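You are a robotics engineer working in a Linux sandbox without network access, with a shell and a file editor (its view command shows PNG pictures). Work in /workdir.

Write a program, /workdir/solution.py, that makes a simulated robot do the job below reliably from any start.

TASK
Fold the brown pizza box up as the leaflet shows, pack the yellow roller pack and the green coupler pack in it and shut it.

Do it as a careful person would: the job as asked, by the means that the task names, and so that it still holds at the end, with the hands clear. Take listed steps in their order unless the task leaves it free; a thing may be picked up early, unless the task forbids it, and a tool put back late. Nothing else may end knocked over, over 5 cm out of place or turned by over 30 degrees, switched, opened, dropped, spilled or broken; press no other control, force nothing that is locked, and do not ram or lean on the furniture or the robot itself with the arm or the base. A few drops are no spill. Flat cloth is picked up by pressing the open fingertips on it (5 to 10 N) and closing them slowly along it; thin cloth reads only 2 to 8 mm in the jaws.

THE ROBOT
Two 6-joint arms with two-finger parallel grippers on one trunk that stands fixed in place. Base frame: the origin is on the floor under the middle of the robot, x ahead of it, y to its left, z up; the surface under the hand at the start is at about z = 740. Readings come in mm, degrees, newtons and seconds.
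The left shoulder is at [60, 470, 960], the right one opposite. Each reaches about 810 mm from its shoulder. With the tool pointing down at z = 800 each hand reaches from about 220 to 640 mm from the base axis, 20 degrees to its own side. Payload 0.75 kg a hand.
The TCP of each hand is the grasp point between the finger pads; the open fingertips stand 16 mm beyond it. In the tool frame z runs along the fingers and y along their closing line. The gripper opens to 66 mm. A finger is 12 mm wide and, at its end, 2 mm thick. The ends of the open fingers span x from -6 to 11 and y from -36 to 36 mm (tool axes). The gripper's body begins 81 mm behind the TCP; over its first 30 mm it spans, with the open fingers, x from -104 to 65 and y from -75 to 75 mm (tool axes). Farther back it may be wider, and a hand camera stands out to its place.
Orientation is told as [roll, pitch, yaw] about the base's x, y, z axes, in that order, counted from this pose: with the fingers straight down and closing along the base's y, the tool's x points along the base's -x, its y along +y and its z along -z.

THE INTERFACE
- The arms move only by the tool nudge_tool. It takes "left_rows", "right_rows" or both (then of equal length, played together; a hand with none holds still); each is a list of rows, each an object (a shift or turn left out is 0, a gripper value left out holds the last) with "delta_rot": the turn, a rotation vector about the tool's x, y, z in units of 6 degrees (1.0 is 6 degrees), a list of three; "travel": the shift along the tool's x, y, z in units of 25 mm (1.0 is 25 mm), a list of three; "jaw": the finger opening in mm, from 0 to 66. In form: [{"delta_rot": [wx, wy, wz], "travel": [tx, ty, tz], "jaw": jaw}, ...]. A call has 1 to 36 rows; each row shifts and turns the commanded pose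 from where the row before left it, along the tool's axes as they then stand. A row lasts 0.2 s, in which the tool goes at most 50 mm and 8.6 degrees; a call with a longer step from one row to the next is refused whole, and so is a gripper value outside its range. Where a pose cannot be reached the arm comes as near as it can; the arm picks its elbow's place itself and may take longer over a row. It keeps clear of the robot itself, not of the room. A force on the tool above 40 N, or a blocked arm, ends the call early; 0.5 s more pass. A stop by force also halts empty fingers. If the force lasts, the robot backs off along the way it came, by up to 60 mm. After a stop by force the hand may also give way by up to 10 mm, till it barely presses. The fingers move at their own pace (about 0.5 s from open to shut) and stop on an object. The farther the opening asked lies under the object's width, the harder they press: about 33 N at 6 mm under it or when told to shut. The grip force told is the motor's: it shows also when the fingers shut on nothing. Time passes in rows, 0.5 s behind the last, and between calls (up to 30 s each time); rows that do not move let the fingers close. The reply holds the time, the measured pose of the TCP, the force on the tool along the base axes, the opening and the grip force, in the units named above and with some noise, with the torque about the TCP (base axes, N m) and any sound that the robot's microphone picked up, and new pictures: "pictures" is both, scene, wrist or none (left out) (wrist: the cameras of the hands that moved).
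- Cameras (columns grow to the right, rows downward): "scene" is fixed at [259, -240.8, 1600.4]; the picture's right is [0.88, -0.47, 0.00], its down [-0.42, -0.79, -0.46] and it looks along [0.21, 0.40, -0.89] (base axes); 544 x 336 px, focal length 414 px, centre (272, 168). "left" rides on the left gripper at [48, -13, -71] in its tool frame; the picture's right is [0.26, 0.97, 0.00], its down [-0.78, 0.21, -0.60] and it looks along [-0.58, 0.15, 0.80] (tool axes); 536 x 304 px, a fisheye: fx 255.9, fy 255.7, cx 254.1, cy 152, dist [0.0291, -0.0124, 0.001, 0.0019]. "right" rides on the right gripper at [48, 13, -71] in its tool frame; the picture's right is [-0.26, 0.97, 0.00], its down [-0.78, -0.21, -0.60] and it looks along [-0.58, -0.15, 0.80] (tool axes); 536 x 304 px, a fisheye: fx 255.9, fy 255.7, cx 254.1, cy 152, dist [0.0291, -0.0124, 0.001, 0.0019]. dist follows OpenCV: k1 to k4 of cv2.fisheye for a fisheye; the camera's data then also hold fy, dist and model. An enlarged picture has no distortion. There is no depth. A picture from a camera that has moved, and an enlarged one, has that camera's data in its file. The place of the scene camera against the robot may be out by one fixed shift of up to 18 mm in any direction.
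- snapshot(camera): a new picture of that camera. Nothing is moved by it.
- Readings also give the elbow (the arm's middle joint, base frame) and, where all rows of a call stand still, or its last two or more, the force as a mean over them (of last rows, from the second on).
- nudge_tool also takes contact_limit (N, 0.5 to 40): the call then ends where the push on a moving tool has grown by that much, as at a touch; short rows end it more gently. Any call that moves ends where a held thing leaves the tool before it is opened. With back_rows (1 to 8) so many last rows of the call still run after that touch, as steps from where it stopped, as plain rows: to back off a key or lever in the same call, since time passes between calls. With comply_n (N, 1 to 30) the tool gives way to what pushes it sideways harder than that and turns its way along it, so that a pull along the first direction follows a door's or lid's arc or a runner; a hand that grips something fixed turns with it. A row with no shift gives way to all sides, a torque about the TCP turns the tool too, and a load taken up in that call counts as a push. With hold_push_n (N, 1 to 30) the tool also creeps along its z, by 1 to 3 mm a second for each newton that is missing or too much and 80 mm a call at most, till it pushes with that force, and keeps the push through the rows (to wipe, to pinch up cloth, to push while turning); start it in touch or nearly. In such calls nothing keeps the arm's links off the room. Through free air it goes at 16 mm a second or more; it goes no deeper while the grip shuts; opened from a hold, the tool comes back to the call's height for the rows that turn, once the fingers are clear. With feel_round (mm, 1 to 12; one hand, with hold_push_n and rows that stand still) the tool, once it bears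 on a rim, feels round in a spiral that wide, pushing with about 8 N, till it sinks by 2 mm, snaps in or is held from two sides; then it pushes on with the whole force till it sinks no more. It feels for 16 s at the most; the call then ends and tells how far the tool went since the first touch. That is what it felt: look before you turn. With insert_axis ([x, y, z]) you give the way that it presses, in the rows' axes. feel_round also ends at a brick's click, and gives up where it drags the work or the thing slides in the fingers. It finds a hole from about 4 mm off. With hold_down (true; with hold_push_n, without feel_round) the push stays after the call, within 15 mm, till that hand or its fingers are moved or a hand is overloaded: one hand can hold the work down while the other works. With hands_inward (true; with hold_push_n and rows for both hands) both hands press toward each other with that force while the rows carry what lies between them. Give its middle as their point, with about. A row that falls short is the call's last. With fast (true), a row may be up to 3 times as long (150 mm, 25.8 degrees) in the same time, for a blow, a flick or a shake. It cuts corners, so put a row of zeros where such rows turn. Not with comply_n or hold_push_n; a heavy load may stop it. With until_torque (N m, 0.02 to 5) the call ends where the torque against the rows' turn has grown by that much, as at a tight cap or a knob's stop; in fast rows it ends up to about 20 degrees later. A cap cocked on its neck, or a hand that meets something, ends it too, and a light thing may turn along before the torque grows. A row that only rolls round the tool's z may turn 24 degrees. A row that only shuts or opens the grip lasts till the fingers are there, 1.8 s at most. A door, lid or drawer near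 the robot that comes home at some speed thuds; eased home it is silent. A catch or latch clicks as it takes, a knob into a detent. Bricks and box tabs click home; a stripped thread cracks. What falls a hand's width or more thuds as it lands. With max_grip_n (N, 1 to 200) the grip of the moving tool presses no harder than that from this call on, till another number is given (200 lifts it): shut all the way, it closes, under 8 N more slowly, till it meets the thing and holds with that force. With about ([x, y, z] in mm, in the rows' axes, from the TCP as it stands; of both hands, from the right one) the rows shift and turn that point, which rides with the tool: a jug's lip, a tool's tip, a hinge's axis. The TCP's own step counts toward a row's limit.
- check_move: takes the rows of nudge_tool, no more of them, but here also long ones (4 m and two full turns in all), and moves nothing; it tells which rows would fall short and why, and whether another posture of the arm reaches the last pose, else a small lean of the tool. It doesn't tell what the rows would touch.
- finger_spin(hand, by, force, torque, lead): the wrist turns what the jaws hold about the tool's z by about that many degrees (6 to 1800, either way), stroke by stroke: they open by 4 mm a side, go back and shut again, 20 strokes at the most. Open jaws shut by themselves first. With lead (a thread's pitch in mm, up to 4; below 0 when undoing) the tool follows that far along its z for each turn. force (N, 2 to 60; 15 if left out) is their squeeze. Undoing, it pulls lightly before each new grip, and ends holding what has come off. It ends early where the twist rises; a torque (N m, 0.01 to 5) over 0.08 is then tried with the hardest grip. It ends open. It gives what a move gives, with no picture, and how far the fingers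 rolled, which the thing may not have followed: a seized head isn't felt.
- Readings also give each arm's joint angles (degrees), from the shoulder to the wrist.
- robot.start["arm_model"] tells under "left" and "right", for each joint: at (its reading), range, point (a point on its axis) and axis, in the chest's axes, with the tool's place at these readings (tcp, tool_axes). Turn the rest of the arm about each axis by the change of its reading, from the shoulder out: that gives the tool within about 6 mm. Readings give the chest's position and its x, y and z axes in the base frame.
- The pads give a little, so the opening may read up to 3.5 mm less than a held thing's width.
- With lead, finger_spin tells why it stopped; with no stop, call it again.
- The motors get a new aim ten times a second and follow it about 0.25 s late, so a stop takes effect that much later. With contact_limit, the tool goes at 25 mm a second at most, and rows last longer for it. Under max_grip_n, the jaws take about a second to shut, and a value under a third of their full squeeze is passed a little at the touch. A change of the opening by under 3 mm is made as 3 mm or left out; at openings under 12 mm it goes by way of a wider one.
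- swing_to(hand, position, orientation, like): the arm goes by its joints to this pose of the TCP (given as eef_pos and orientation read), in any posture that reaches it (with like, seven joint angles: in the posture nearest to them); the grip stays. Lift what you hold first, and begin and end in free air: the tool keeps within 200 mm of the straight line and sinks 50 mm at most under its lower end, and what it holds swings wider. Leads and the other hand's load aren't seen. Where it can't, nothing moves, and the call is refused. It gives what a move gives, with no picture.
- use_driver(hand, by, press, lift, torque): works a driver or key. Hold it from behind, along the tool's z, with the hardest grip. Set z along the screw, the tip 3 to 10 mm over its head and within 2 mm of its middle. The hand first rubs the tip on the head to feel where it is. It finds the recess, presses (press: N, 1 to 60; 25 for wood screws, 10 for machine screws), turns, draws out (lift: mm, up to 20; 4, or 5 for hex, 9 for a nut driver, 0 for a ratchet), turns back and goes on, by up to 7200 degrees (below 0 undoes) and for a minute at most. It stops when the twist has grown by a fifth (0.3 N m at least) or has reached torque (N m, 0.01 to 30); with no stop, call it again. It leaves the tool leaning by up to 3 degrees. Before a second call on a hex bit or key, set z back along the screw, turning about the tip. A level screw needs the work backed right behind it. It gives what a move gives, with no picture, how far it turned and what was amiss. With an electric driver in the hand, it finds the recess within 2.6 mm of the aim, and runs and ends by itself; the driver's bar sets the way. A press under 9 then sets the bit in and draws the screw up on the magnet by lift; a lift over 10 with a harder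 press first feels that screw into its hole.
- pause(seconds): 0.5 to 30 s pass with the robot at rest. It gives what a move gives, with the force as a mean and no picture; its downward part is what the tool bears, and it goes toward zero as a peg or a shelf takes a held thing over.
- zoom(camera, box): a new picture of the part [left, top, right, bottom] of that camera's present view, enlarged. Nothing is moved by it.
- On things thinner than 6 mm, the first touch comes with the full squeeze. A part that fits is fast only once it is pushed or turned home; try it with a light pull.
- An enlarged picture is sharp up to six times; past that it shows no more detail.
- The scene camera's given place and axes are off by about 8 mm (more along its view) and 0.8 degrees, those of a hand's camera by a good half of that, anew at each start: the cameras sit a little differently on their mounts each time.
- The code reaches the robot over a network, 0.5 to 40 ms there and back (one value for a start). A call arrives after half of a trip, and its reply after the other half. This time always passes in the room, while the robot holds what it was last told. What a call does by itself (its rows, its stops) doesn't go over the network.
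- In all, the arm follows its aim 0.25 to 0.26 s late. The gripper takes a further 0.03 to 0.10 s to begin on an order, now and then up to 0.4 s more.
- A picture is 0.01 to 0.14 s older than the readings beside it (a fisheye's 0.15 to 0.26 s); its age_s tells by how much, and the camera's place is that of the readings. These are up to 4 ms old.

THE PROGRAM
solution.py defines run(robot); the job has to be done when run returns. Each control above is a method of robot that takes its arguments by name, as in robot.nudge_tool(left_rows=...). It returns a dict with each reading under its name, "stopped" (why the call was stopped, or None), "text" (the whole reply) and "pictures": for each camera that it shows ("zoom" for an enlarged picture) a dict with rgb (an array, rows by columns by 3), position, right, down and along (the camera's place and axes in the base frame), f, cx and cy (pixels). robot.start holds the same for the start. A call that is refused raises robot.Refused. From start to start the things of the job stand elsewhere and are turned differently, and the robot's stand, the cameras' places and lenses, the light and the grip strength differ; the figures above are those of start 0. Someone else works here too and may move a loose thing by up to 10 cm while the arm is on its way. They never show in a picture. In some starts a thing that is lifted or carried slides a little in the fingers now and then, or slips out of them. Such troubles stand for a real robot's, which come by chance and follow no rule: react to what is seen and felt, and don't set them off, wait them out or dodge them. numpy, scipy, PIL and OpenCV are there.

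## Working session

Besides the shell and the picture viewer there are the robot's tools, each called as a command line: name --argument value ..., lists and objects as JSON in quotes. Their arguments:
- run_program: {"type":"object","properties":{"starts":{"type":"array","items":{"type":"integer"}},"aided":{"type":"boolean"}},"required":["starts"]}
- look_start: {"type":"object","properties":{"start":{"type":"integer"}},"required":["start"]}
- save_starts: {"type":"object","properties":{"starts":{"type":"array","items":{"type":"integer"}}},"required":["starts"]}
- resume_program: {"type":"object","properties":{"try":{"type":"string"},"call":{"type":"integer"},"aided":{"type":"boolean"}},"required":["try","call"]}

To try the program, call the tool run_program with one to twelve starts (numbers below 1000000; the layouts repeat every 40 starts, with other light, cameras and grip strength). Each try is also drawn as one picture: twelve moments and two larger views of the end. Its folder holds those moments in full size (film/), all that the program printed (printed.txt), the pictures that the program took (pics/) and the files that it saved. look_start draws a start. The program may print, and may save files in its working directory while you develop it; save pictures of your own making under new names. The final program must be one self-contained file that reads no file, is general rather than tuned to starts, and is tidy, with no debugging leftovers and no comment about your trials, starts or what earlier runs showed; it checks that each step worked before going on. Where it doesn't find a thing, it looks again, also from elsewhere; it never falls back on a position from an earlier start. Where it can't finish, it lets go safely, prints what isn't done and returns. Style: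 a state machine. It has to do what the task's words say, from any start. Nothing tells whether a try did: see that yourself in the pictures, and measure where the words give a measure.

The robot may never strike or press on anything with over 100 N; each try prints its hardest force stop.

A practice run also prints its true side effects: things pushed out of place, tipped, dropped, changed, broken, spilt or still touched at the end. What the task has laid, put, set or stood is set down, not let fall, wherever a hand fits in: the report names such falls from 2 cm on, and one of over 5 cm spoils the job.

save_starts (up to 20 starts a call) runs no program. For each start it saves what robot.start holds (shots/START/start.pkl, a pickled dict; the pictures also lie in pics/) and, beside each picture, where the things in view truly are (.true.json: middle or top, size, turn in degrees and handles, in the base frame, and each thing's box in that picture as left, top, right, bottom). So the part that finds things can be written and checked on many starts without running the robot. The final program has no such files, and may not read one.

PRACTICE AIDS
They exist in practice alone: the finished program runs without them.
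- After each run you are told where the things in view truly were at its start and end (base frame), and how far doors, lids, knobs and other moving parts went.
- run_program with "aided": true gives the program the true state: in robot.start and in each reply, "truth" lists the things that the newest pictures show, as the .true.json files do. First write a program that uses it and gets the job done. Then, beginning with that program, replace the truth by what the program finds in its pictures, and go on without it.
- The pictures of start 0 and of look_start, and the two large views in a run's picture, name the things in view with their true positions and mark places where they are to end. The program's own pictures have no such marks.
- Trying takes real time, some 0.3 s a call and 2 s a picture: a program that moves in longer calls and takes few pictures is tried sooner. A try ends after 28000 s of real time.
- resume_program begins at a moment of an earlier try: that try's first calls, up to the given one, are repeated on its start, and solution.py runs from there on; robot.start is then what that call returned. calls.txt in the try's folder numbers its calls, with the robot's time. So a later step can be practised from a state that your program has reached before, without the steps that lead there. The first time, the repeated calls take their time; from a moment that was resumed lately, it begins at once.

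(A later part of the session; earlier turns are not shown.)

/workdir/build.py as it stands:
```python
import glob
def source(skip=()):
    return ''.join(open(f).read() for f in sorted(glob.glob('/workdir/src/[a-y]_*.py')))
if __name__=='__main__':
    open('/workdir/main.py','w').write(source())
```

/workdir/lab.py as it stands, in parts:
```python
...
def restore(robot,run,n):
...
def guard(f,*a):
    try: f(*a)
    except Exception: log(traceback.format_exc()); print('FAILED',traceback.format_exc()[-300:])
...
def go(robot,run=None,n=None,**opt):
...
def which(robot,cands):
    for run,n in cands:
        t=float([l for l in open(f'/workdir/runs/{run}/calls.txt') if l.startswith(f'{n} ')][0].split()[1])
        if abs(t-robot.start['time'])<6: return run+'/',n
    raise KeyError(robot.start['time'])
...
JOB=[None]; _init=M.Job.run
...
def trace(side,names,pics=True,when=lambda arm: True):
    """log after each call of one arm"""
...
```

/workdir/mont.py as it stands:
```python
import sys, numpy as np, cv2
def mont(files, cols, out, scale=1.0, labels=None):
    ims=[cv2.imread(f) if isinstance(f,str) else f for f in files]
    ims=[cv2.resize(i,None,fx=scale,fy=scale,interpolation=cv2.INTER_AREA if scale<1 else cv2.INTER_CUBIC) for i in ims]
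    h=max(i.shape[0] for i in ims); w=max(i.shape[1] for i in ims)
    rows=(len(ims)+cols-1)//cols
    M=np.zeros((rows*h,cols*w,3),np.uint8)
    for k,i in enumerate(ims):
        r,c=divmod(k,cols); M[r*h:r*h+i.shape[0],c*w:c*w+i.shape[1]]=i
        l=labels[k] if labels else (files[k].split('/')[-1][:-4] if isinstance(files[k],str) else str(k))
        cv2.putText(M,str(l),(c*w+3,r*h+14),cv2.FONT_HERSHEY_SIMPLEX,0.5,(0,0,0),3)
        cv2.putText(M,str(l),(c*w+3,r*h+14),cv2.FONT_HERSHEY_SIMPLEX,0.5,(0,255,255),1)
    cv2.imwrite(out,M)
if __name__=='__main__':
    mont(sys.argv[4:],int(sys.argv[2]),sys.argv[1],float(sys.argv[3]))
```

```bash
cd /workdir; grep " T \|plan" runs/101_start83/log.txt | cut -c1-200
```

```text
plan 4.6 [367.1  64.1   1.1] left Lift back,lid,flap tip[  0 285  96] z[ 0 -3 -9] y[ 0  9 -3] crowd 0.0 hold  tip[  0 -75  61] z[ 0  6 -8] y[10  0  0]
   T 567 10 tip [  0.3 295.  156.9] z [-0.  -3.3 -9.4] lag [-0.3 -0.1 -0.7] g 65.8 F [ 3.1 -0.3  2.4] back=9 lid=19 FBE=89 NBE=94 FW=91 NW=91
   T 569 5 tip [ -2.2 283.9  98.2] z [-0.  -3.4 -9.4] lag [ 2.2  1.1 -2. ] g 65.8 F [2.3 0.1 4.6] back=9 lid=19 FBE=89 NBE=94 FW=91 NW=91
   T 571 1 tip [ -1.7 284.6  95.7] z [-0.  -3.4 -9.4] lag [1.7 0.4 0.5] g 65.8 F [-6.   1.6  3.1] back=9 lid=19 FBE=89 NBE=94 FW=91 NW=91
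   T 573 8 tip [  0.9 256.9 119.1] z [ 0.1 -3.5 -9.4] lag [-0.9  3.1 -0.3] g 62.9 F [-0.7  0.1 -7.2] back=12 lid=24 FBE=89 NBE=94 FW=91 NW=91
   T 575 8 tip [  0.1 231.6 151.6] z [ 0.  -3.5 -9.4] lag [-0.1  0.1  1. ] g 59.8 F [ 0.5  0.3 -6.7] back=18 lid=29 FBE=89 NBE=94 FW=91 NW=91
   T 577 9 tip [  1.  194.6 181.8] z [ 0.  -3.4 -9.4] lag [-1.  -0.4  0.2] g 54.1 F [-8.4  4.  -2.5] back=24 lid=37 FBE=89 NBE=94 FW=91 NW=91
   T 579 9 tip [  1.3 155.  199.8] z [-0.  -3.4 -9.4] lag [-1.3 -1.   2.1] g 51.0 F [-7.7  4.7 -2.5] back=29 lid=44 FBE=89 NBE=94 FW=91 NW=91
   T 581 8 tip [  1.1 114.1 211.4] z [-0.1 -3.4 -9.4] lag [-1.1 -0.6  3.3] g 51.0 F [-6.4  5.6 -3.6] back=37 lid=49 FBE=89 NBE=94 FW=91 NW=91
   T 583 8 tip [  2.1  71.5 218.6] z [-0.1 -3.4 -9.4] lag [-2.1 -0.6  3. ] g 51.0 F [-7.   7.6 -2.7] back=44 lid=55 FBE=89 NBE=94 FW=91 NW=91
   T 585 8 tip [  1.9  28.  217. ] z [-0.  -3.5 -9.4] lag [-1.9 -0.2  2.8] g 51.0 F [-8.5  8.6 -2.1] back=51 lid=60 FBE=89 NBE=94 FW=91 NW=91
   T 587 8 tip [  2.8  -8.  207.9] z [-0.1 -3.4 -9.4] lag [-2.8  0.7  2.4] g 51.0 F [-5.9  8.4 -1.3] back=59 lid=64 FBE=89 NBE=94 FW=91 NW=91
   T 589 8 tip [  2.9 -33.2 190.8] z [ 0.  -3.4 -9.4] lag [-2.9 -0.1  4.9] g 51.0 F [-6.8 10.  -0.5] back=60 lid=72 FBE=89 NBE=94 FW=91 NW=91
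   T 591 3 tip [  3.  -34.  190.6] z [ 0.1 -3.5 -9.4] lag [-3.   0.6  5. ] g 51.0 F [-0.9  2.2  0.9] back=60 lid=72 FBE=89 NBE=94 FW=91 NW=91
   T 593 3 tip [  2.5 -33.5 190.7] z [ 0.  -3.4 -9.4] lag [-2.5  0.2  5. ] g 51.0 F [-6.5  7.  -1.5] back=60 lid=72 FBE=89 NBE=94 FW=91 NW=91
   T 595 3 tip [  2.5 -33.  190.5] z [ 0.  -3.4 -9.4] lag [-2.5 -0.3  5.1] g 51.0 F [-7.2  8.8 -2.1] back=60 lid=72 FBE=89 NBE=94 FW=91 NW=91
   T 597 3 tip [  2.5 -33.  190.6] z [ 0.  -3.4 -9.4] lag [-2.5 -0.3  5. ] g 51.0 F [-6.1  8.2 -2.2] back=60 lid=72 FBE=89 NBE=94 FW=91 NW=91
   T 599 3 tip [  2.6 -33.1 190.7] z [ 0.  -3.4 -9.4] lag [-2.6 -0.2  4.9] g 51.0 F [-7.   7.2 -1.5] back=60 lid=72 FBE=89 NBE=94 FW=91 NW=91
   T 601 23 tip [  1.1 170.9 195. ] z [ 0.1 -3.5 -9.4] lag [-1.1  2.3 -1.3] g 54.1 F [ 9.5 -5.2  1. ] back=29 lid=39 FBE=89 NBE=94 FW=91 NW=91
   T 603 4 tip [  0.1 188.  236.6] z [ 0.  -3.4 -9.4] lag [-0.1 -0.8 -0.1] g 54.1 F [ 1.2 -0.  -6. ] back=28 lid=38 FBE=89 NBE=94 FW=91 NW=91
```

```bash
cd /workdir; cat > solution.py <<'E'
import sys; sys.path.insert(0,'/workdir')
from lab import *
def run(robot): go(robot,*which(robot,[('098_start83',443),('098_start83',548)]),verbose=False,override=False)
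E
```

```text
(no output)
```

resume_program --try "098_start83" --call 548 --aided true

```text
start 83: the program ran to its end; ended at 1879 s after 601 calls; force stops 6, the hardest at 46 N; side effects: none; picture: runs/102_start83/film.png
truly, at the start (base frame, mm): brown pizza box middle [411.0, 91.0, 741.0], turned 18.0 degrees; yellow roller pack middle [291.0, -223.0, 757.0], turned -97.0 degrees; brown pizza box inside top [410.0, 92.0, 743.0], turned 18.0 degrees; green coupler pack middle [400.0, -237.0, 757.0], turned -97.0 degrees; brown pizza box left side middle [298.0, 55.0, 741.0], turned to 0.0 degrees (shut 90.0, open 0.0); brown pizza box left back ear middle [266.0, 157.0, 741.0], turned to 0.0 degrees (shut 90.0, open 0.0); brown pizza box left front ear middle [331.0, -48.0, 741.0], turned to -0.0 degrees (shut 90.0, open 0.0); brown pizza box back wall middle [378.0, 194.0, 741.0], turned to -0.0 degrees (shut 90.0, open 0.0); brown pizza box front wall middle [444.0, -12.0, 741.0], turned to -0.0 degrees (shut 90.0, open 0.0); small plywood board middle [345.0, -230.0, 744.0], turned -97.0 degrees; brown pizza box wall top middle [453.0, -41.0, 741.0], turned to -0.0 degrees (shut 90.0, open 0.0); brown pizza box inner wall middle [462.0, -69.0, 741.0], turned to -0.0 degrees (shut 90.0, open 0.0); brown pizza box right side middle [524.0, 127.0, 741.0], turned to 0.0 degrees (shut 90.0, open 0.0); brown pizza box left lid wing middle [243.0, 262.0, 741.0], turned to 0.0 degrees (shut 90.0, open 0.0); brown pizza box right back ear middle [491.0, 229.0, 741.0], turned to 0.0 degrees (shut 90.0, open 0.0); brown pizza box lid middle [346.0, 292.0, 741.0], turned to 0.0 degrees (shut 90.0, open 0.0)
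truly, at the end (base frame, mm): brown pizza box middle [337.0, 149.0, 741.0], turned -7.0 degrees; yellow roller pack middle [306.0, 179.0, 751.0], turned -100.0 degrees; brown pizza box inside top [337.0, 151.0, 743.0], turned -7.0 degrees; green coupler pack middle [375.0, 170.0, 751.0], turned -100.0 degrees; brown pizza box lid flap middle [362.0, 343.0, 918.0], turned to 63.3 degrees (shut 90.0, open 0.0); brown pizza box right lid wing middle [443.0, 288.0, 848.0], turned to 87.2 degrees (shut 90.0, open 0.0); brown pizza box lid middle [358.0, 315.0, 834.0], turned to 27.6 degrees (shut 90.0, open 0.0); small plywood board middle [344.0, -252.0, 744.0], turned -97.0 degrees; brown pizza box left lid wing middle [271.0, 310.0, 848.0], turned to 94.3 degrees (shut 90.0, open 0.0); cross coupler middle [545.0, -385.0, 753.0], turned -45.0 degrees; brown pizza box right back ear middle [408.0, 220.0, 768.0], turned to 88.5 degrees (shut 90.0, open 0.0); brown pizza box back wall middle [350.0, 253.0, 755.0], turned to 30.9 degrees (shut 90.0, open 0.0); brown pizza box left back ear middle [285.0, 233.0, 768.0], turned to 93.6 degrees (shut 90.0, open 0.0); teal gear motor middle [545.0, -486.0, 758.0], turned -90.0 degrees; brown pizza box right side middle [427.0, 138.0, 768.0], turned to 90.3 degrees (shut 90.0, open 0.0); brown pizza box left side middle [246.0, 161.0, 768.0], turned to 89.8 degrees (shut 90.0, open 0.0)
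truly, parts that move: brown pizza box left side turns from 90 (shut) to 0 (open) degrees: 0 at the start, 0 to 91.4 on the way, 89.8 at the end; brown pizza box left back ear turns from 90 (shut) to 0 (open) degrees: 0 at the start, 0 to 105.1 on the way, 93.6 at the end; brown pizza box left front ear turns from 90 (shut) to 0 (open) degrees: -0 at the start, -0 to 90.8 on the way, 89.6 at the end; brown pizza box back wall turns from 90 (shut) to 0 (open) degrees: -0 at the start, -0 to 68.4 on the way, 30.9 at the end; brown pizza box front wall turns from 90 (shut) to 0 (open) degrees: -0 at the start, -0 to 90.6 on the way, 89.5 at the end; brown pizza box wall top turns from 90 (shut) to 0 (open) degrees: -0 at the start, -0 to 94.9 on the way, 94.5 at the end; brown pizza box inner wall turns from 90 (shut) to 0 (open) degrees: -0 at the start, -0 to 89.6 on the way, 84.7 at the end; brown pizza box right side turns from 90 (shut) to 0 (open) degrees: 0 at the start, 0 to 91.4 on the way, 90.3 at the end
While shutting the lid: stopped in row 5 (left hand): the force on the tool passed its limit at 40 N (the readings are from after the stop); the commanded pose is now the measured one
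While shutting the lid: stopped in row 5 (left hand): the force on the tool passed its limit at 40 N (the readings are from after the stop); the commanded pose is now the measured one
While shutting the lid: stopped in row 2 (left hand): the force on the tool passed its limit at 41 N (the readings are from after the stop); the commanded pose is now the measured one
While shutting the lid: stopped in row 6 (left hand): the force on the tool passed its limit at 46 N (the readings are from after the stop); the commanded pose is now the measured one
While shutting the lid: stopped in row 3 (left hand): the force on the tool passed its limit at 44 N (the readings are from after the stop); the commanded pose is now the measured one
While shutting the lid: stopped in row 2 (left hand): the force on the tool passed its limit at 40 N (the readings are from after the stop); the commanded pose is now the measured one
Not done: shutting the lid
```

```bash
cd /workdir; grep "==\|look.*=\|TROUBLE\|END\| ! " runs/102_start83/log.txt | cut -c1-200; cat o1.txt o2.txt | grep -c . ; cat o1.txt o2.txt | grep XXX | cut -c1-300
```

```text
== 548 raise_lid t 939 0
  588 look [367.2  65.9   1.3] err [4.9 1.5 0.3] fit  back=28 lid=38 flap=-1 | back=29 lid=36 flap=1
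== 588 bend_wing FWg NWg t 1006 67
  617 look [367.2  66.8   1.3] err [ 5.2  2.1 -0.1] fit  NWg=71 back=27 lid=38 | NWg=71 back=29 lid=34
== 617 bend_wing FWg t 1059 120
  665 look [319.2 143.9  -9.6] err [4.4 1.3 0. ] fit  FWg=70 back=26 lid=35 | FWg=71 back=25 lid=36
== 665 press_wing FWg NWg t 1140 204
  695 look [320.  145.2  -9.7] err [5.  1.  0.3] fit  NWg=93 back=1 lid=6 | NWg=95 back=2 lid=5
== 695 press_wing FWg t 1193 262
  726 look [320.7 146.6  -9.5] err [4.7 1.  0.3] fit  FWg=89 back=2 lid=6 | FWg=91 back=2 lid=5
== 726 raise_lid t 1250 326
  784 look [367.  139.    0.1] err [ 4.8  0.3 -0.1] fit  back=31 lid=25 flap=25 | back=31 lid=24 flap=23
== 784 bend_flap t 1354 443
  813 look [367.7 143.1  -0.1] err [4.5 0.5 0.1] fit  flap=66 back=31 lid=23 | flap=64 back=30 lid=24
== 813 stow YRP t 1410 503
== 858 stow GCP t 1480 567
== 890 shut_lid t 1520 606
  ! 907 nudge_tool stopped in row 5 (left hand): the force on the tool passed its limit at 40 N (the readings are from after the stop); the commanded pose is now the measured one
  918 look [326.7  34.9  -1.6] err [ 5.1 -0.3  0.3] fit  back=31 lid=23 flap=65 | back=30 lid=24 flap=64
TROUBLE stopped in row 5 (left hand): the force on the tool passed its limit at 40 N (the readings are from after the stop); the commanded pose is now the measured one
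== 921 shut_lid t 1559 660
  ! 937 nudge_tool stopped in row 5 (left hand): the force on the tool passed its limit at 40 N (the readings are from after the stop); the commanded pose is now the measured one
  948 look [339.6  30.2  -3.9] err [ 5.1 -0.1  0. ] fit  back=30 lid=24 flap=64 | back=30 lid=24 flap=64
TROUBLE stopped in row 5 (left hand): the force on the tool passed its limit at 40 N (the readings are from after the stop); the commanded pose is now the measured one
== 951 shut_lid t 1599 716
  ! 969 nudge_tool stopped in row 2 (left hand): the force on the tool passed its limit at 41 N (the readings are from after the stop); the commanded pose is now the measured one
  981 look [343.9 -32.3  -4.6] err [ 4.8 -1.1  0.4] fit  back=29 lid=25 flap=64 | back=30? lid=24 flap=64
TROUBLE stopped in row 2 (left hand): the force on the tool passed its limit at 41 N (the readings are from after the stop); the commanded pose is now the measured one
== 984 shut_lid t 1641 767
  1039 look [ 340.6 -119.    -6.4] err [ 5.  -1.8  0.2] fit  back=30 lid=29 flap=66 | back=31 lid=27? flap=63
== 1039 shut_lid t 1710 854
  ! 1075 nudge_tool stopped in row 6 (left hand): the force on the tool passed its limit at 46 N (the readings are from after the stop); the commanded pose is now the measured one
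  1086 look [339.6 252.4  -2.1] err [4.1 0.  0.2] fit  back=29 lid=25 flap=66 | back=29 lid=26 flap=63
TROUBLE stopped in row 6 (left hand): the force on the tool passed its limit at 46 N (the readings are from after the stop); the commanded pose is now the measured one
== 1089 shut_lid t 1792 946
  ! 1106 nudge_tool stopped in row 3 (left hand): the force on the tool passed its limit at 44 N (the readings are from after the stop); the commanded pose is now the measured one
  1117 look [342.2 202.3  -4.1] err [ 5.2 -0.1  0. ] fit  back=31 lid=26 flap=64 | back=31 lid=27 flap=63
TROUBLE stopped in row 3 (left hand): the force on the tool passed its limit at 44 N (the readings are from after the stop); the commanded pose is now the measured one
== 1120 shut_lid t 1836 1000
  ! 1135 nudge_tool stopped in row 2 (left hand): the force on the tool passed its limit at 40 N (the readings are from after the stop); the commanded pose is now the measured one
  1146 look [341.1 148.7  -7.3] err [ 4.4 -0.6 -0. ] fit  back=31 lid=27 flap=65 | back=31 lid=28 flap=63
TROUBLE stopped in row 2 (left hand): the force on the tool passed its limit at 40 N (the readings are from after the stop); the commanded pose is now the measured one
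END 1149 front=90? top=94? inner=85? back=31 lid=28 flap=63 FW=90 FWg=87 FFE=90? FBE=88 NW=90 NWg=94 NFE=90? NBE=94 t 1877 1050
40
25 [315 102   0] FW:l19 XXX While raising the side walls and their ears: the hands cannot reach it 7
```

```bash
cd /workdir; cp sol_095.py solution.py; sed -n '/^class Shut/,/^class Fetch/p' src/f_moves.py; awk '/== 890 shut_lid/{f=1} f' runs/102_start83/log.txt | head -24 | cut -c1-220; echo; grep "==\|look.*=\|TROUBLE\|END" runs/091_start3/log.txt | tail -14 | cut -c1-200; ls runs | tail -4
```

```text
class Shut(Move):
    """One fingertip pushes the lid up from behind, and over; the other ends up behind the back wall, as a stop."""

    touches = creases = BACK_CHAIN
    ROLL = 32.0

    def __init__(self, way, flip):
        attitude = turn(X, -self.ROLL) @ turn(Z, 90 - 90 * flip) @ DOWN
        self.flip, self.at = flip, -flip * OPEN / 2
        keys, self.forces, self.onward = [], [0 * Z] * 2, [Z] * 2
        for box in way:
            slope = box.slope()
            depth, side = np.interp(slope, (45, 125, 155, 180), (22, 85, 94, 99)), turn(X, max(slope, 111 - self.ROLL))
            corner = apply(box.local["lid"], (0, FLAP, -CARD / 2))
            across = TIP_HALF * abs(side[:3, 2] @ attitude[:3, 0]) + 2 * max(0.0, -flip * side[:3, 2] @ attitude[:3, 1])
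            keys.append((tool_at(corner - apply(side, (0, depth, across)), attitude, self.at), OPEN, box))
            self.onward.append(box.local["lid"][:3, 2])
            self.forces.append(CREASE_MOMENT / (FLAP - LID - depth) * self.onward[-1])
        beside = shift(y=14) @ keys[0][0]
        super().__init__([(beside @ shift(z=-60), OPEN, way[0]), (beside, OPEN, way[0])] + keys)

    def leg(self, start, end):
        """A later part of the push, from one angle of the lid to another."""
        return Shut(shapes(self.keys[-1][2], ["lid"], [[start], [end]], 4), self.flip)

    @classmethod
    def all(cls, box):
        moves = [cls(rising(box, ["back", "lid"], [(55, 18), (90, 22), (90, 48)], 5), flip) for flip in (-1, 1)]
        for move in moves:
            move.later = [move.leg(48, 89)]
        return moves

    def outcome(self, box):
        return box.folded({"back": 89, "lid": 92, "flap": 87})


class Tuck(Move):
    """Both open fingertips push the hanging flap in under the lid, and go down with it."""

    touches = ("flap",)

    def __init__(self, way, roll, flip, depth=30):
        attitude = turn(X, roll) @ turn(Z, 90 * flip) @ DOWN
        spot = np.array([0, FLAP + depth, 0]) + attitude[0, 1] * X * OPEN / 2
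        keys = [(touching(box, "flap", spot, attitude, OPEN, OPEN / 2)[0], OPEN, box) for box in way]
        beside = shift(y=-15) @ keys[0][0]
        super().__init__([(shift(y=-25) @ beside, OPEN, way[0]), (beside, OPEN, way[0])] + keys)

    @classmethod
    def holds(cls, box):
        """Props on the front wall, each with the tuck that goes on from it."""
        over = box.folded({"back": 90, "near wing": 90, "far wing": 90})
        way, props = shapes(over, ["lid", "flap"], [(67, box["flap"] - 3), (67, 110), (71, 108), (75, 105)], 7), []
        for choice in product((35, 45), (-1, 1)):
            props.append(Prop.on_wall(box, *choice))
            props[-1].later = [cls(way, *choice)]
        return props


class Squeeze(Move):
    """One fingertip takes the lid down and pins it on the table; the other, closing, presses a standing wing flat."""

    INSET, DEPTH = 41.0, 20.0

    def __init__(self, wing, down, over, along, lean, flip):
        outward = PANELS[wing][1]
        self.touches, self.creases, self.flip, self.pinned = (wing, "lid"), (wing,), flip, len(down) + 1
        heading = np.arctan2(-outward[0], outward[1]) / RAD + 90 * (1 - flip)
        pin = (WING - self.INSET) * outward + (0, along, CARD / 2)

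        def key(box, roll, gap, away=0.0):
            attitude = turn(np.cross(outward, Z), roll) @ turn(outward, lean) @ turn(Z, heading) @ DOWN
            normal = box.local["lid"][:3, 2]
            point = apply(box.local["lid"], pin + away * outward / 3) + normal * away
            return tool_at(point + normal * TIP_HALF * abs(normal @ attitude[:3, 0]), attitude, -flip * gap / 2), gap, box

        keys = [key(box, np.interp(box.slope(), (0, 25), (8, 0)), OPEN) for box in down]
        for box in over:
            edge, face = (apply(box.local[wing], (WING + WING_WIDTH - depth) * outward + (0, along, -CARD / 2))
                          - apply(box.local["lid"], pin) for depth in (0, self.DEPTH))
            gap = np.sqrt(max(1.0, edge @ edge - self.DEPTH ** 2))
            roll = (np.arctan2(edge[2], edge @ outward) - np.arctan2(self.DEPTH, gap)) / RAD
            if box[wing] > 90 + roll:
                gap, roll = np.linalg.norm(face), np.arctan2(face[2], face @ outward) / RAD
            if gap < OPEN:
                keys.append(key(box, roll, gap))
        near = key(down[0], 0, OPEN, 14)
        super().__init__([(shift(z=65) @ shift(y=-20) @ near[0], OPEN, down[0]), near] + keys)

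    @classmethod
    def all(cls, box, name, angle):
        down = shapes(box, ["back", "lid"], [(box["back"], box["lid"]), (0, max(0, box["lid"] - 10)), (0, 0)], 5)
        over = shapes(down[-1], [name], [[70], [angle]], 7)
        return [cls(name, down, over, *choice) for choice in product((215, 240), (0, -15, 15), (-1, 1))]

    def outcome(self, box):
        return super().outcome(box).folded({"back": 0, "lid": 6})


class Fetch(Move):
== 890 shut_lid t 1520 606
plan 31.6 [317.9  37.5  -0.2] left Shut back,lid,flap tip[  0 260 104] z[ 0 -5 -8] y[ 0  8 -5] crowd 0.0 hold  tip[  0 -75  62] z[ 0  7 -7] y[-10   0   0]
  893 look [318.2  38.7  -0.2] err [ 5.   1.1 -0.1] fit  
     898 pressed r e [ 1 -4  0] g 65.9 F 23 -1.4 F [-3.8 -5.4 22.5] K [-6.2 -6.9 13.9] sag [-1.4 -1.5 11.8]
  900 look [318.5  39.2  -0.3] err [ 5.3  1.6 -0.1] fit  
  ! 907 nudge_tool stopped in row 5 (left hand): the force on the tool passed its limit at 40 N (the readings are from after the stop); the commanded pose is now the measured one
  918 look [326.7  34.9  -1.6] err [ 5.1 -0.3  0.3] fit  back=31 lid=23 flap=65 | back=30 lid=24 flap=64
TROUBLE stopped in row 5 (left hand): the force on the tool passed its limit at 40 N (the readings are from after the stop); the commanded pose is now the measured one
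  921 look [326.6  35.1  -1.5] err [ 5.  -0.1  0.3] fit  
== 921 shut_lid t 1559 660
plan 34.1 [326.6  35.1  -1.5] left Shut back,lid,flap tip[  0 257 106] z[ 0 -5 -8] y[ 0  8 -5] crowd 0.0 hold  tip[  0 -75  62] z[ 0  7 -7] y[-10   0   0]
  924 look [326.6  35.3  -1.6] err [5.  0.1 0.3] fit  
     929 pressed r e [ 1 -4  0] g 65.6 F 29 -2.0 F [-7.  -9.8 26.9] K [-7.8 -8.1 17.6] sag [-1.4 -1.6 11.8]
  931 look [326.7  35.8  -1.6] err [5.1 0.6 0.3] fit  
  ! 937 nudge_tool stopped in row 5 (left hand): the force on the tool passed its limit at 40 N (the readings are from after the stop); the commanded pose is now the measured one
  948 look [339.6  30.2  -3.9] err [ 5.1 -0.1  0. ] fit  back=30 lid=24 flap=64 | back=30 lid=24 flap=64
TROUBLE stopped in row 5 (left hand): the force on the tool passed its limit at 40 N (the readings are from after the stop); the commanded pose is now the measured one
  951 look [339.4  30.4  -3.8] err [4.9 0.1 0.1] fit  
== 951 shut_lid t 1599 716
plan 42.8 [339.4  30.4  -3.8] left Shut back,lid,flap tip[  0 256 105] z[ 0 -5 -8] y[ 0  8 -5] crowd 0.0 hold  tip[  0 -75  62] z[ 0  7 -7] y[-10   0   0]
  954 look [339.6  30.6  -3.9] err [5.2 0.2 0.1] fit  
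     959 pressed r e [ 1 -1  0] g 65.8 F 21 -0.2 F [-1.8 -3.3 21. ] K [-6.6 -6.  12.5] sag [-1.5 -1.6 11.8]
  961 look [339.7  30.8  -3.8] err [5.1 0.4 0.2] fit  
     968 insist l e [11  7 19] g 65.6 F 37 [90, 39, 64] -0.7 held [ 7.3 -4.4 -0.2] -1.3

  676 look [389.1   1.    0.5] err [6.5 2.4 0.1] fit 202 back=39±0.6 lid=15±0.7
  681 look [389.6   4.9   0.2] err [ 7.   6.3 -0.1] fit 137 back=39±0.7 lid=15±0.8
  703 look [386.4  -1.3   0.7] err [5.1 1.8 0.2] fit 331 back=35±0.6 lid=13±0.8 flap=64±0.5 | flap=66? back=38? lid=10?
== 703 stow YRP t 1235 1358
  716 look [387.2  -0.3   0.9] err [6.  2.7 0.3] fit 166 back=35±0.5 lid=13±0.6
  731 look [386.3  -1.3   0.7] err [5.1 1.8 0.1] fit 328 back=35±0.4 lid=13±0.5
== 731 stow GCP t 1272 1390
  743 look [386.9  -0.8   0.9] err [5.6 2.3 0.3] fit 198 back=35±0.5 lid=13±0.6
  758 look [386.6  -1.2   0.8] err [ 5.2  1.4 -0.2] fit 358 back=35±0.4 lid=12±0.5
== 758 shut_lid t 1308 1421
  761 look [387.2  -0.8   0.9] err [ 5.8  1.8 -0. ] fit 189 back=35±0.5 lid=12±0.6
  768 look [387.9   1.1   1.2] err [6.3 3.1 0. ] fit 172 back=35±0.5 lid=12±0.6
  814 look [387.    3.3   1. ] err [4.4 1.6 0.1] fit 171 back=88±0.3 lid=87±0.4 flap=87±9.0 | back=88? lid=95 flap=85
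END 814 front=90 top=81 inner=98 back=88? lid=95 flap=85 FW=90 FWg=90 FFE=90? FBE=90? NW=90 NWg=92 NFE=90 NBE=90? t 1379 1496
099_start83
100_start83
101_start83
102_start83
```

```bash
cd /workdir; cat > solution.py <<'E'
import sys; sys.path.insert(0,'/workdir')
from lab import *
def run(robot):
    job=restore(robot,'102_start83/',890); JOB[0]=job; OPT.update(override=False,verbose=False)
    trace('left',['back','lid','flap','far back ear','near back ear','far wing','near wing'],when=lambda a: a.holder is not None)
    guard(job.shut_lid)
E
```

```text
(no output)
```

resume_program --try "102_start83" --call 890 --aided true

```text
start 83: the program ran to its end; ended at 1559 s after 36 calls; force stops 1, the hardest at 47 N; side effects: none; picture: runs/103_start83/film.png
truly, at the start (base frame, mm): brown pizza box middle [411.0, 91.0, 741.0], turned 18.0 degrees; yellow roller pack middle [291.0, -223.0, 757.0], turned -97.0 degrees; brown pizza box inside top [410.0, 92.0, 743.0], turned 18.0 degrees; green coupler pack middle [400.0, -237.0, 757.0], turned -97.0 degrees; brown pizza box left side middle [298.0, 55.0, 741.0], turned to 0.0 degrees (shut 90.0, open 0.0); brown pizza box left back ear middle [266.0, 157.0, 741.0], turned to 0.0 degrees (shut 90.0, open 0.0); brown pizza box left front ear middle [331.0, -48.0, 741.0], turned to -0.0 degrees (shut 90.0, open 0.0); brown pizza box back wall middle [378.0, 194.0, 741.0], turned to -0.0 degrees (shut 90.0, open 0.0); brown pizza box front wall middle [444.0, -12.0, 741.0], turned to -0.0 degrees (shut 90.0, open 0.0); small plywood board middle [345.0, -230.0, 744.0], turned -97.0 degrees; brown pizza box wall top middle [453.0, -41.0, 741.0], turned to -0.0 degrees (shut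 90.0, open 0.0); brown pizza box inner wall middle [462.0, -69.0, 741.0], turned to -0.0 degrees (shut 90.0, open 0.0); brown pizza box right side middle [524.0, 127.0, 741.0], turned to 0.0 degrees (shut 90.0, open 0.0); brown pizza box left lid wing middle [243.0, 262.0, 741.0], turned to 0.0 degrees (shut 90.0, open 0.0); brown pizza box right back ear middle [491.0, 229.0, 741.0], turned to 0.0 degrees (shut 90.0, open 0.0); brown pizza box lid middle [346.0, 292.0, 741.0], turned to 0.0 degrees (shut 90.0, open 0.0)
truly, at the end (base frame, mm): brown pizza box middle [326.0, 38.0, 741.0], turned -4.0 degrees; yellow roller pack middle [292.0, 45.0, 751.0], turned -94.0 degrees; brown pizza box inside top [326.0, 40.0, 743.0], turned -4.0 degrees; green coupler pack middle [359.0, 40.0, 751.0], turned -95.0 degrees; brown pizza box lid flap middle [340.0, 250.0, 908.0], turned to 62.3 degrees (shut 90.0, open 0.0); small plywood board middle [345.0, -230.0, 744.0], turned -97.0 degrees; brown pizza box right lid wing middle [424.0, 193.0, 843.0], turned to 87.9 degrees (shut 90.0, open 0.0); brown pizza box lid middle [337.0, 213.0, 828.0], turned to 23.3 degrees (shut 90.0, open 0.0); brown pizza box left lid wing middle [251.0, 204.0, 843.0], turned to 94.2 degrees (shut 90.0, open 0.0); brown pizza box wall top middle [321.0, -40.0, 795.0], turned to 89.7 degrees (shut 90.0, open 0.0); brown pizza box front wall middle [320.0, -44.0, 768.0], turned to 89.5 degrees (shut 90.0, open 0.0); cross coupler middle [545.0, -385.0, 753.0], turned -45.0 degrees; brown pizza box inner wall middle [321.0, -37.0, 768.0], turned to 89.5 degrees (shut 90.0, open 0.0); teal gear motor middle [545.0, -486.0, 758.0], turned -90.0 degrees; brown pizza box right side middle [417.0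, 32.0, 768.0], turned to 90.7 degrees (shut 90.0, open 0.0); brown pizza box back wall middle [333.0, 143.0, 754.0], turned to 28.9 degrees (shut 90.0, open 0.0)
truly, parts that move: brown pizza box left side turns from 90 (shut) to 0 (open) degrees: 0 at the start, 0 to 91.4 on the way, 91.4 at the end; brown pizza box left back ear turns from 90 (shut) to 0 (open) degrees: 0 at the start, 0 to 101.2 on the way, 93.8 at the end; brown pizza box left front ear turns from 90 (shut) to 0 (open) degrees: -0 at the start, -0 to 90 on the way, 89.6 at the end; brown pizza box back wall turns from 90 (shut) to 0 (open) degrees: -0 at the start, -0 to 71.9 on the way, 28.9 at the end; brown pizza box front wall turns from 90 (shut) to 0 (open) degrees: -0 at the start, -0 to 90.5 on the way, 89.5 at the end; brown pizza box wall top turns from 90 (shut) to 0 (open) degrees: -0 at the start, -0 to 89.9 on the way, 89.7 at the end; brown pizza box inner wall turns from 90 (shut) to 0 (open) degrees: -0 at the start, -0 to 89.5 on the way, 89.5 at the end; brown pizza box right side turns from 90 (shut) to 0 (open) degrees: 0 at the start, 0 to 91.4 on the way, 90.7 at the end
FAILED end
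    _send(s,targets,**o)
    ~~~~~^^^^^^^^^^^^^^^
  File "/workdir/main.py", line 416, in send
    raise Failure(trouble)
main.Failure: stopped in row 3 (left hand): the force on the tool passed its limit at 47 N (the readings are from after the stop); the commanded pose is now the measured one
```

```bash
cd /workdir; cp sol_095.py solution.py; P=runs/103_start83; grep " T \|plan\| ! " $P/log.txt | cut -c1-220; python3 mont.py view/m2.png 3 0.9 $(ls $P/pk*.png | tail -6)
```

```text
plan 31.6 [317.9  37.5  -0.2] left Shut back,lid,flap tip[  0 260 104] z[ 0 -5 -8] y[ 0  8 -5] crowd 0.0 hold  tip[  0 -75  62] z[ 0  7 -7] y[-10   0   0]
   T 902 12 tip [  2.2 293.9 158.7] z [ 0.1 -5.2 -8.5] lag [-2.2 -1.9 -4. ] g 65.8 F [2.6 0.8 1.8] back=25 lid=22 flap=62 FBE=89 NBE=94 FWg=90 NWg=94
   T 904 5 tip [  2.1 262.2 103.4] z [ 0.  -5.3 -8.5] lag [-2.1 -2.   0.5] g 65.8 F [2.4 0.8 4.9] back=25? lid=22 flap=62 FBE=89 NBE=94 FWg=90 NWg=94
   T 906 1 tip [  1.  259.7 104.3] z [ 0.  -5.3 -8.5] lag [-1.   0.5 -0.5] g 65.8 F [ 7.4  0.  -2.4] back=25? lid=23 flap=62 FBE=89 NBE=94 FWg=90 NWg=94
   T 908 10 tip [ -1.8 197.8 127.4] z [ 0.1 -5.3 -8.4] lag [ 1.8  3.7 -4.1] g 65.8 F [-6.9  3.2 -0.1] back=39 lid=32 flap=62 FBE=89 NBE=94 FWg=90 NWg=94
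   T 910 10 tip [ -3.3 140.  130.5] z [-0.  -5.3 -8.5] lag [ 3.3 -0.2 -0.7] g 65.8 F [-5.1  4.9  1.6] back=51 lid=43 flap=62 FBE=89 NBE=94 FWg=90 NWg=94
   T 912 8 tip [ -2.7  92.3 116.6] z [ 0.  -5.3 -8.5] lag [ 2.7  0.  -0.4] g 65.8 F [-6.6  6.2  2.1] back=66 lid=51 flap=62 FBE=89 NBE=94 FWg=90 NWg=94
   T 914 5 tip [  8.9  75.8 110.3] z [ 0.3 -5.5 -8.3] lag [ -8.9  -3.7 -16.1] g 65.4 F [-12.7  24.1  27.1] back=67 lid=58 flap=62 FBE=92 NBE=97 FWg=88 NWg=94
  ! 915 nudge_tool stopped in row 3 (left hand): the force on the tool passed its limit at 47 N (the readings are from after the stop); the commanded pose is now the measured one
```

View /workdir/view/m2.png

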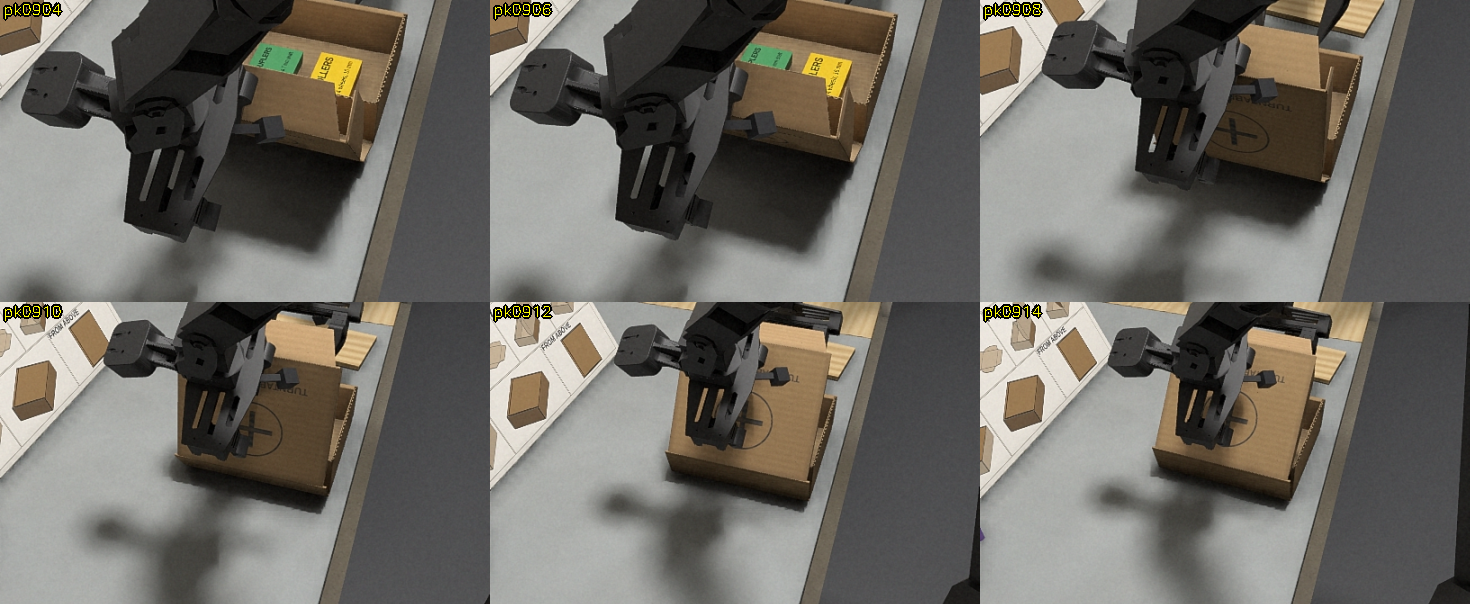

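```bash
cd /workdir; cmp solution.py sol_095.py && echo same; wc -l src/*.py solution.py; ls runs | tail -15
```

```text
same
    95 src/a_geom.py
   321 src/b_arm.py
   191 src/c_card.py
   274 src/d_see.py
   238 src/e_sight.py
   510 src/f_moves.py
    97 src/g_room.py
   162 src/h_plan.py
   382 src/i_hands.py
   194 src/j_job.py
  2422 solution.py
  4886 total
095_start77
095_start78
096_start64
097_start64
098_start64
098_start81
098_start83
098_start87
098_start89
098_start90
099_start83
100_start83
101_start83
102_start83
103_start83
```

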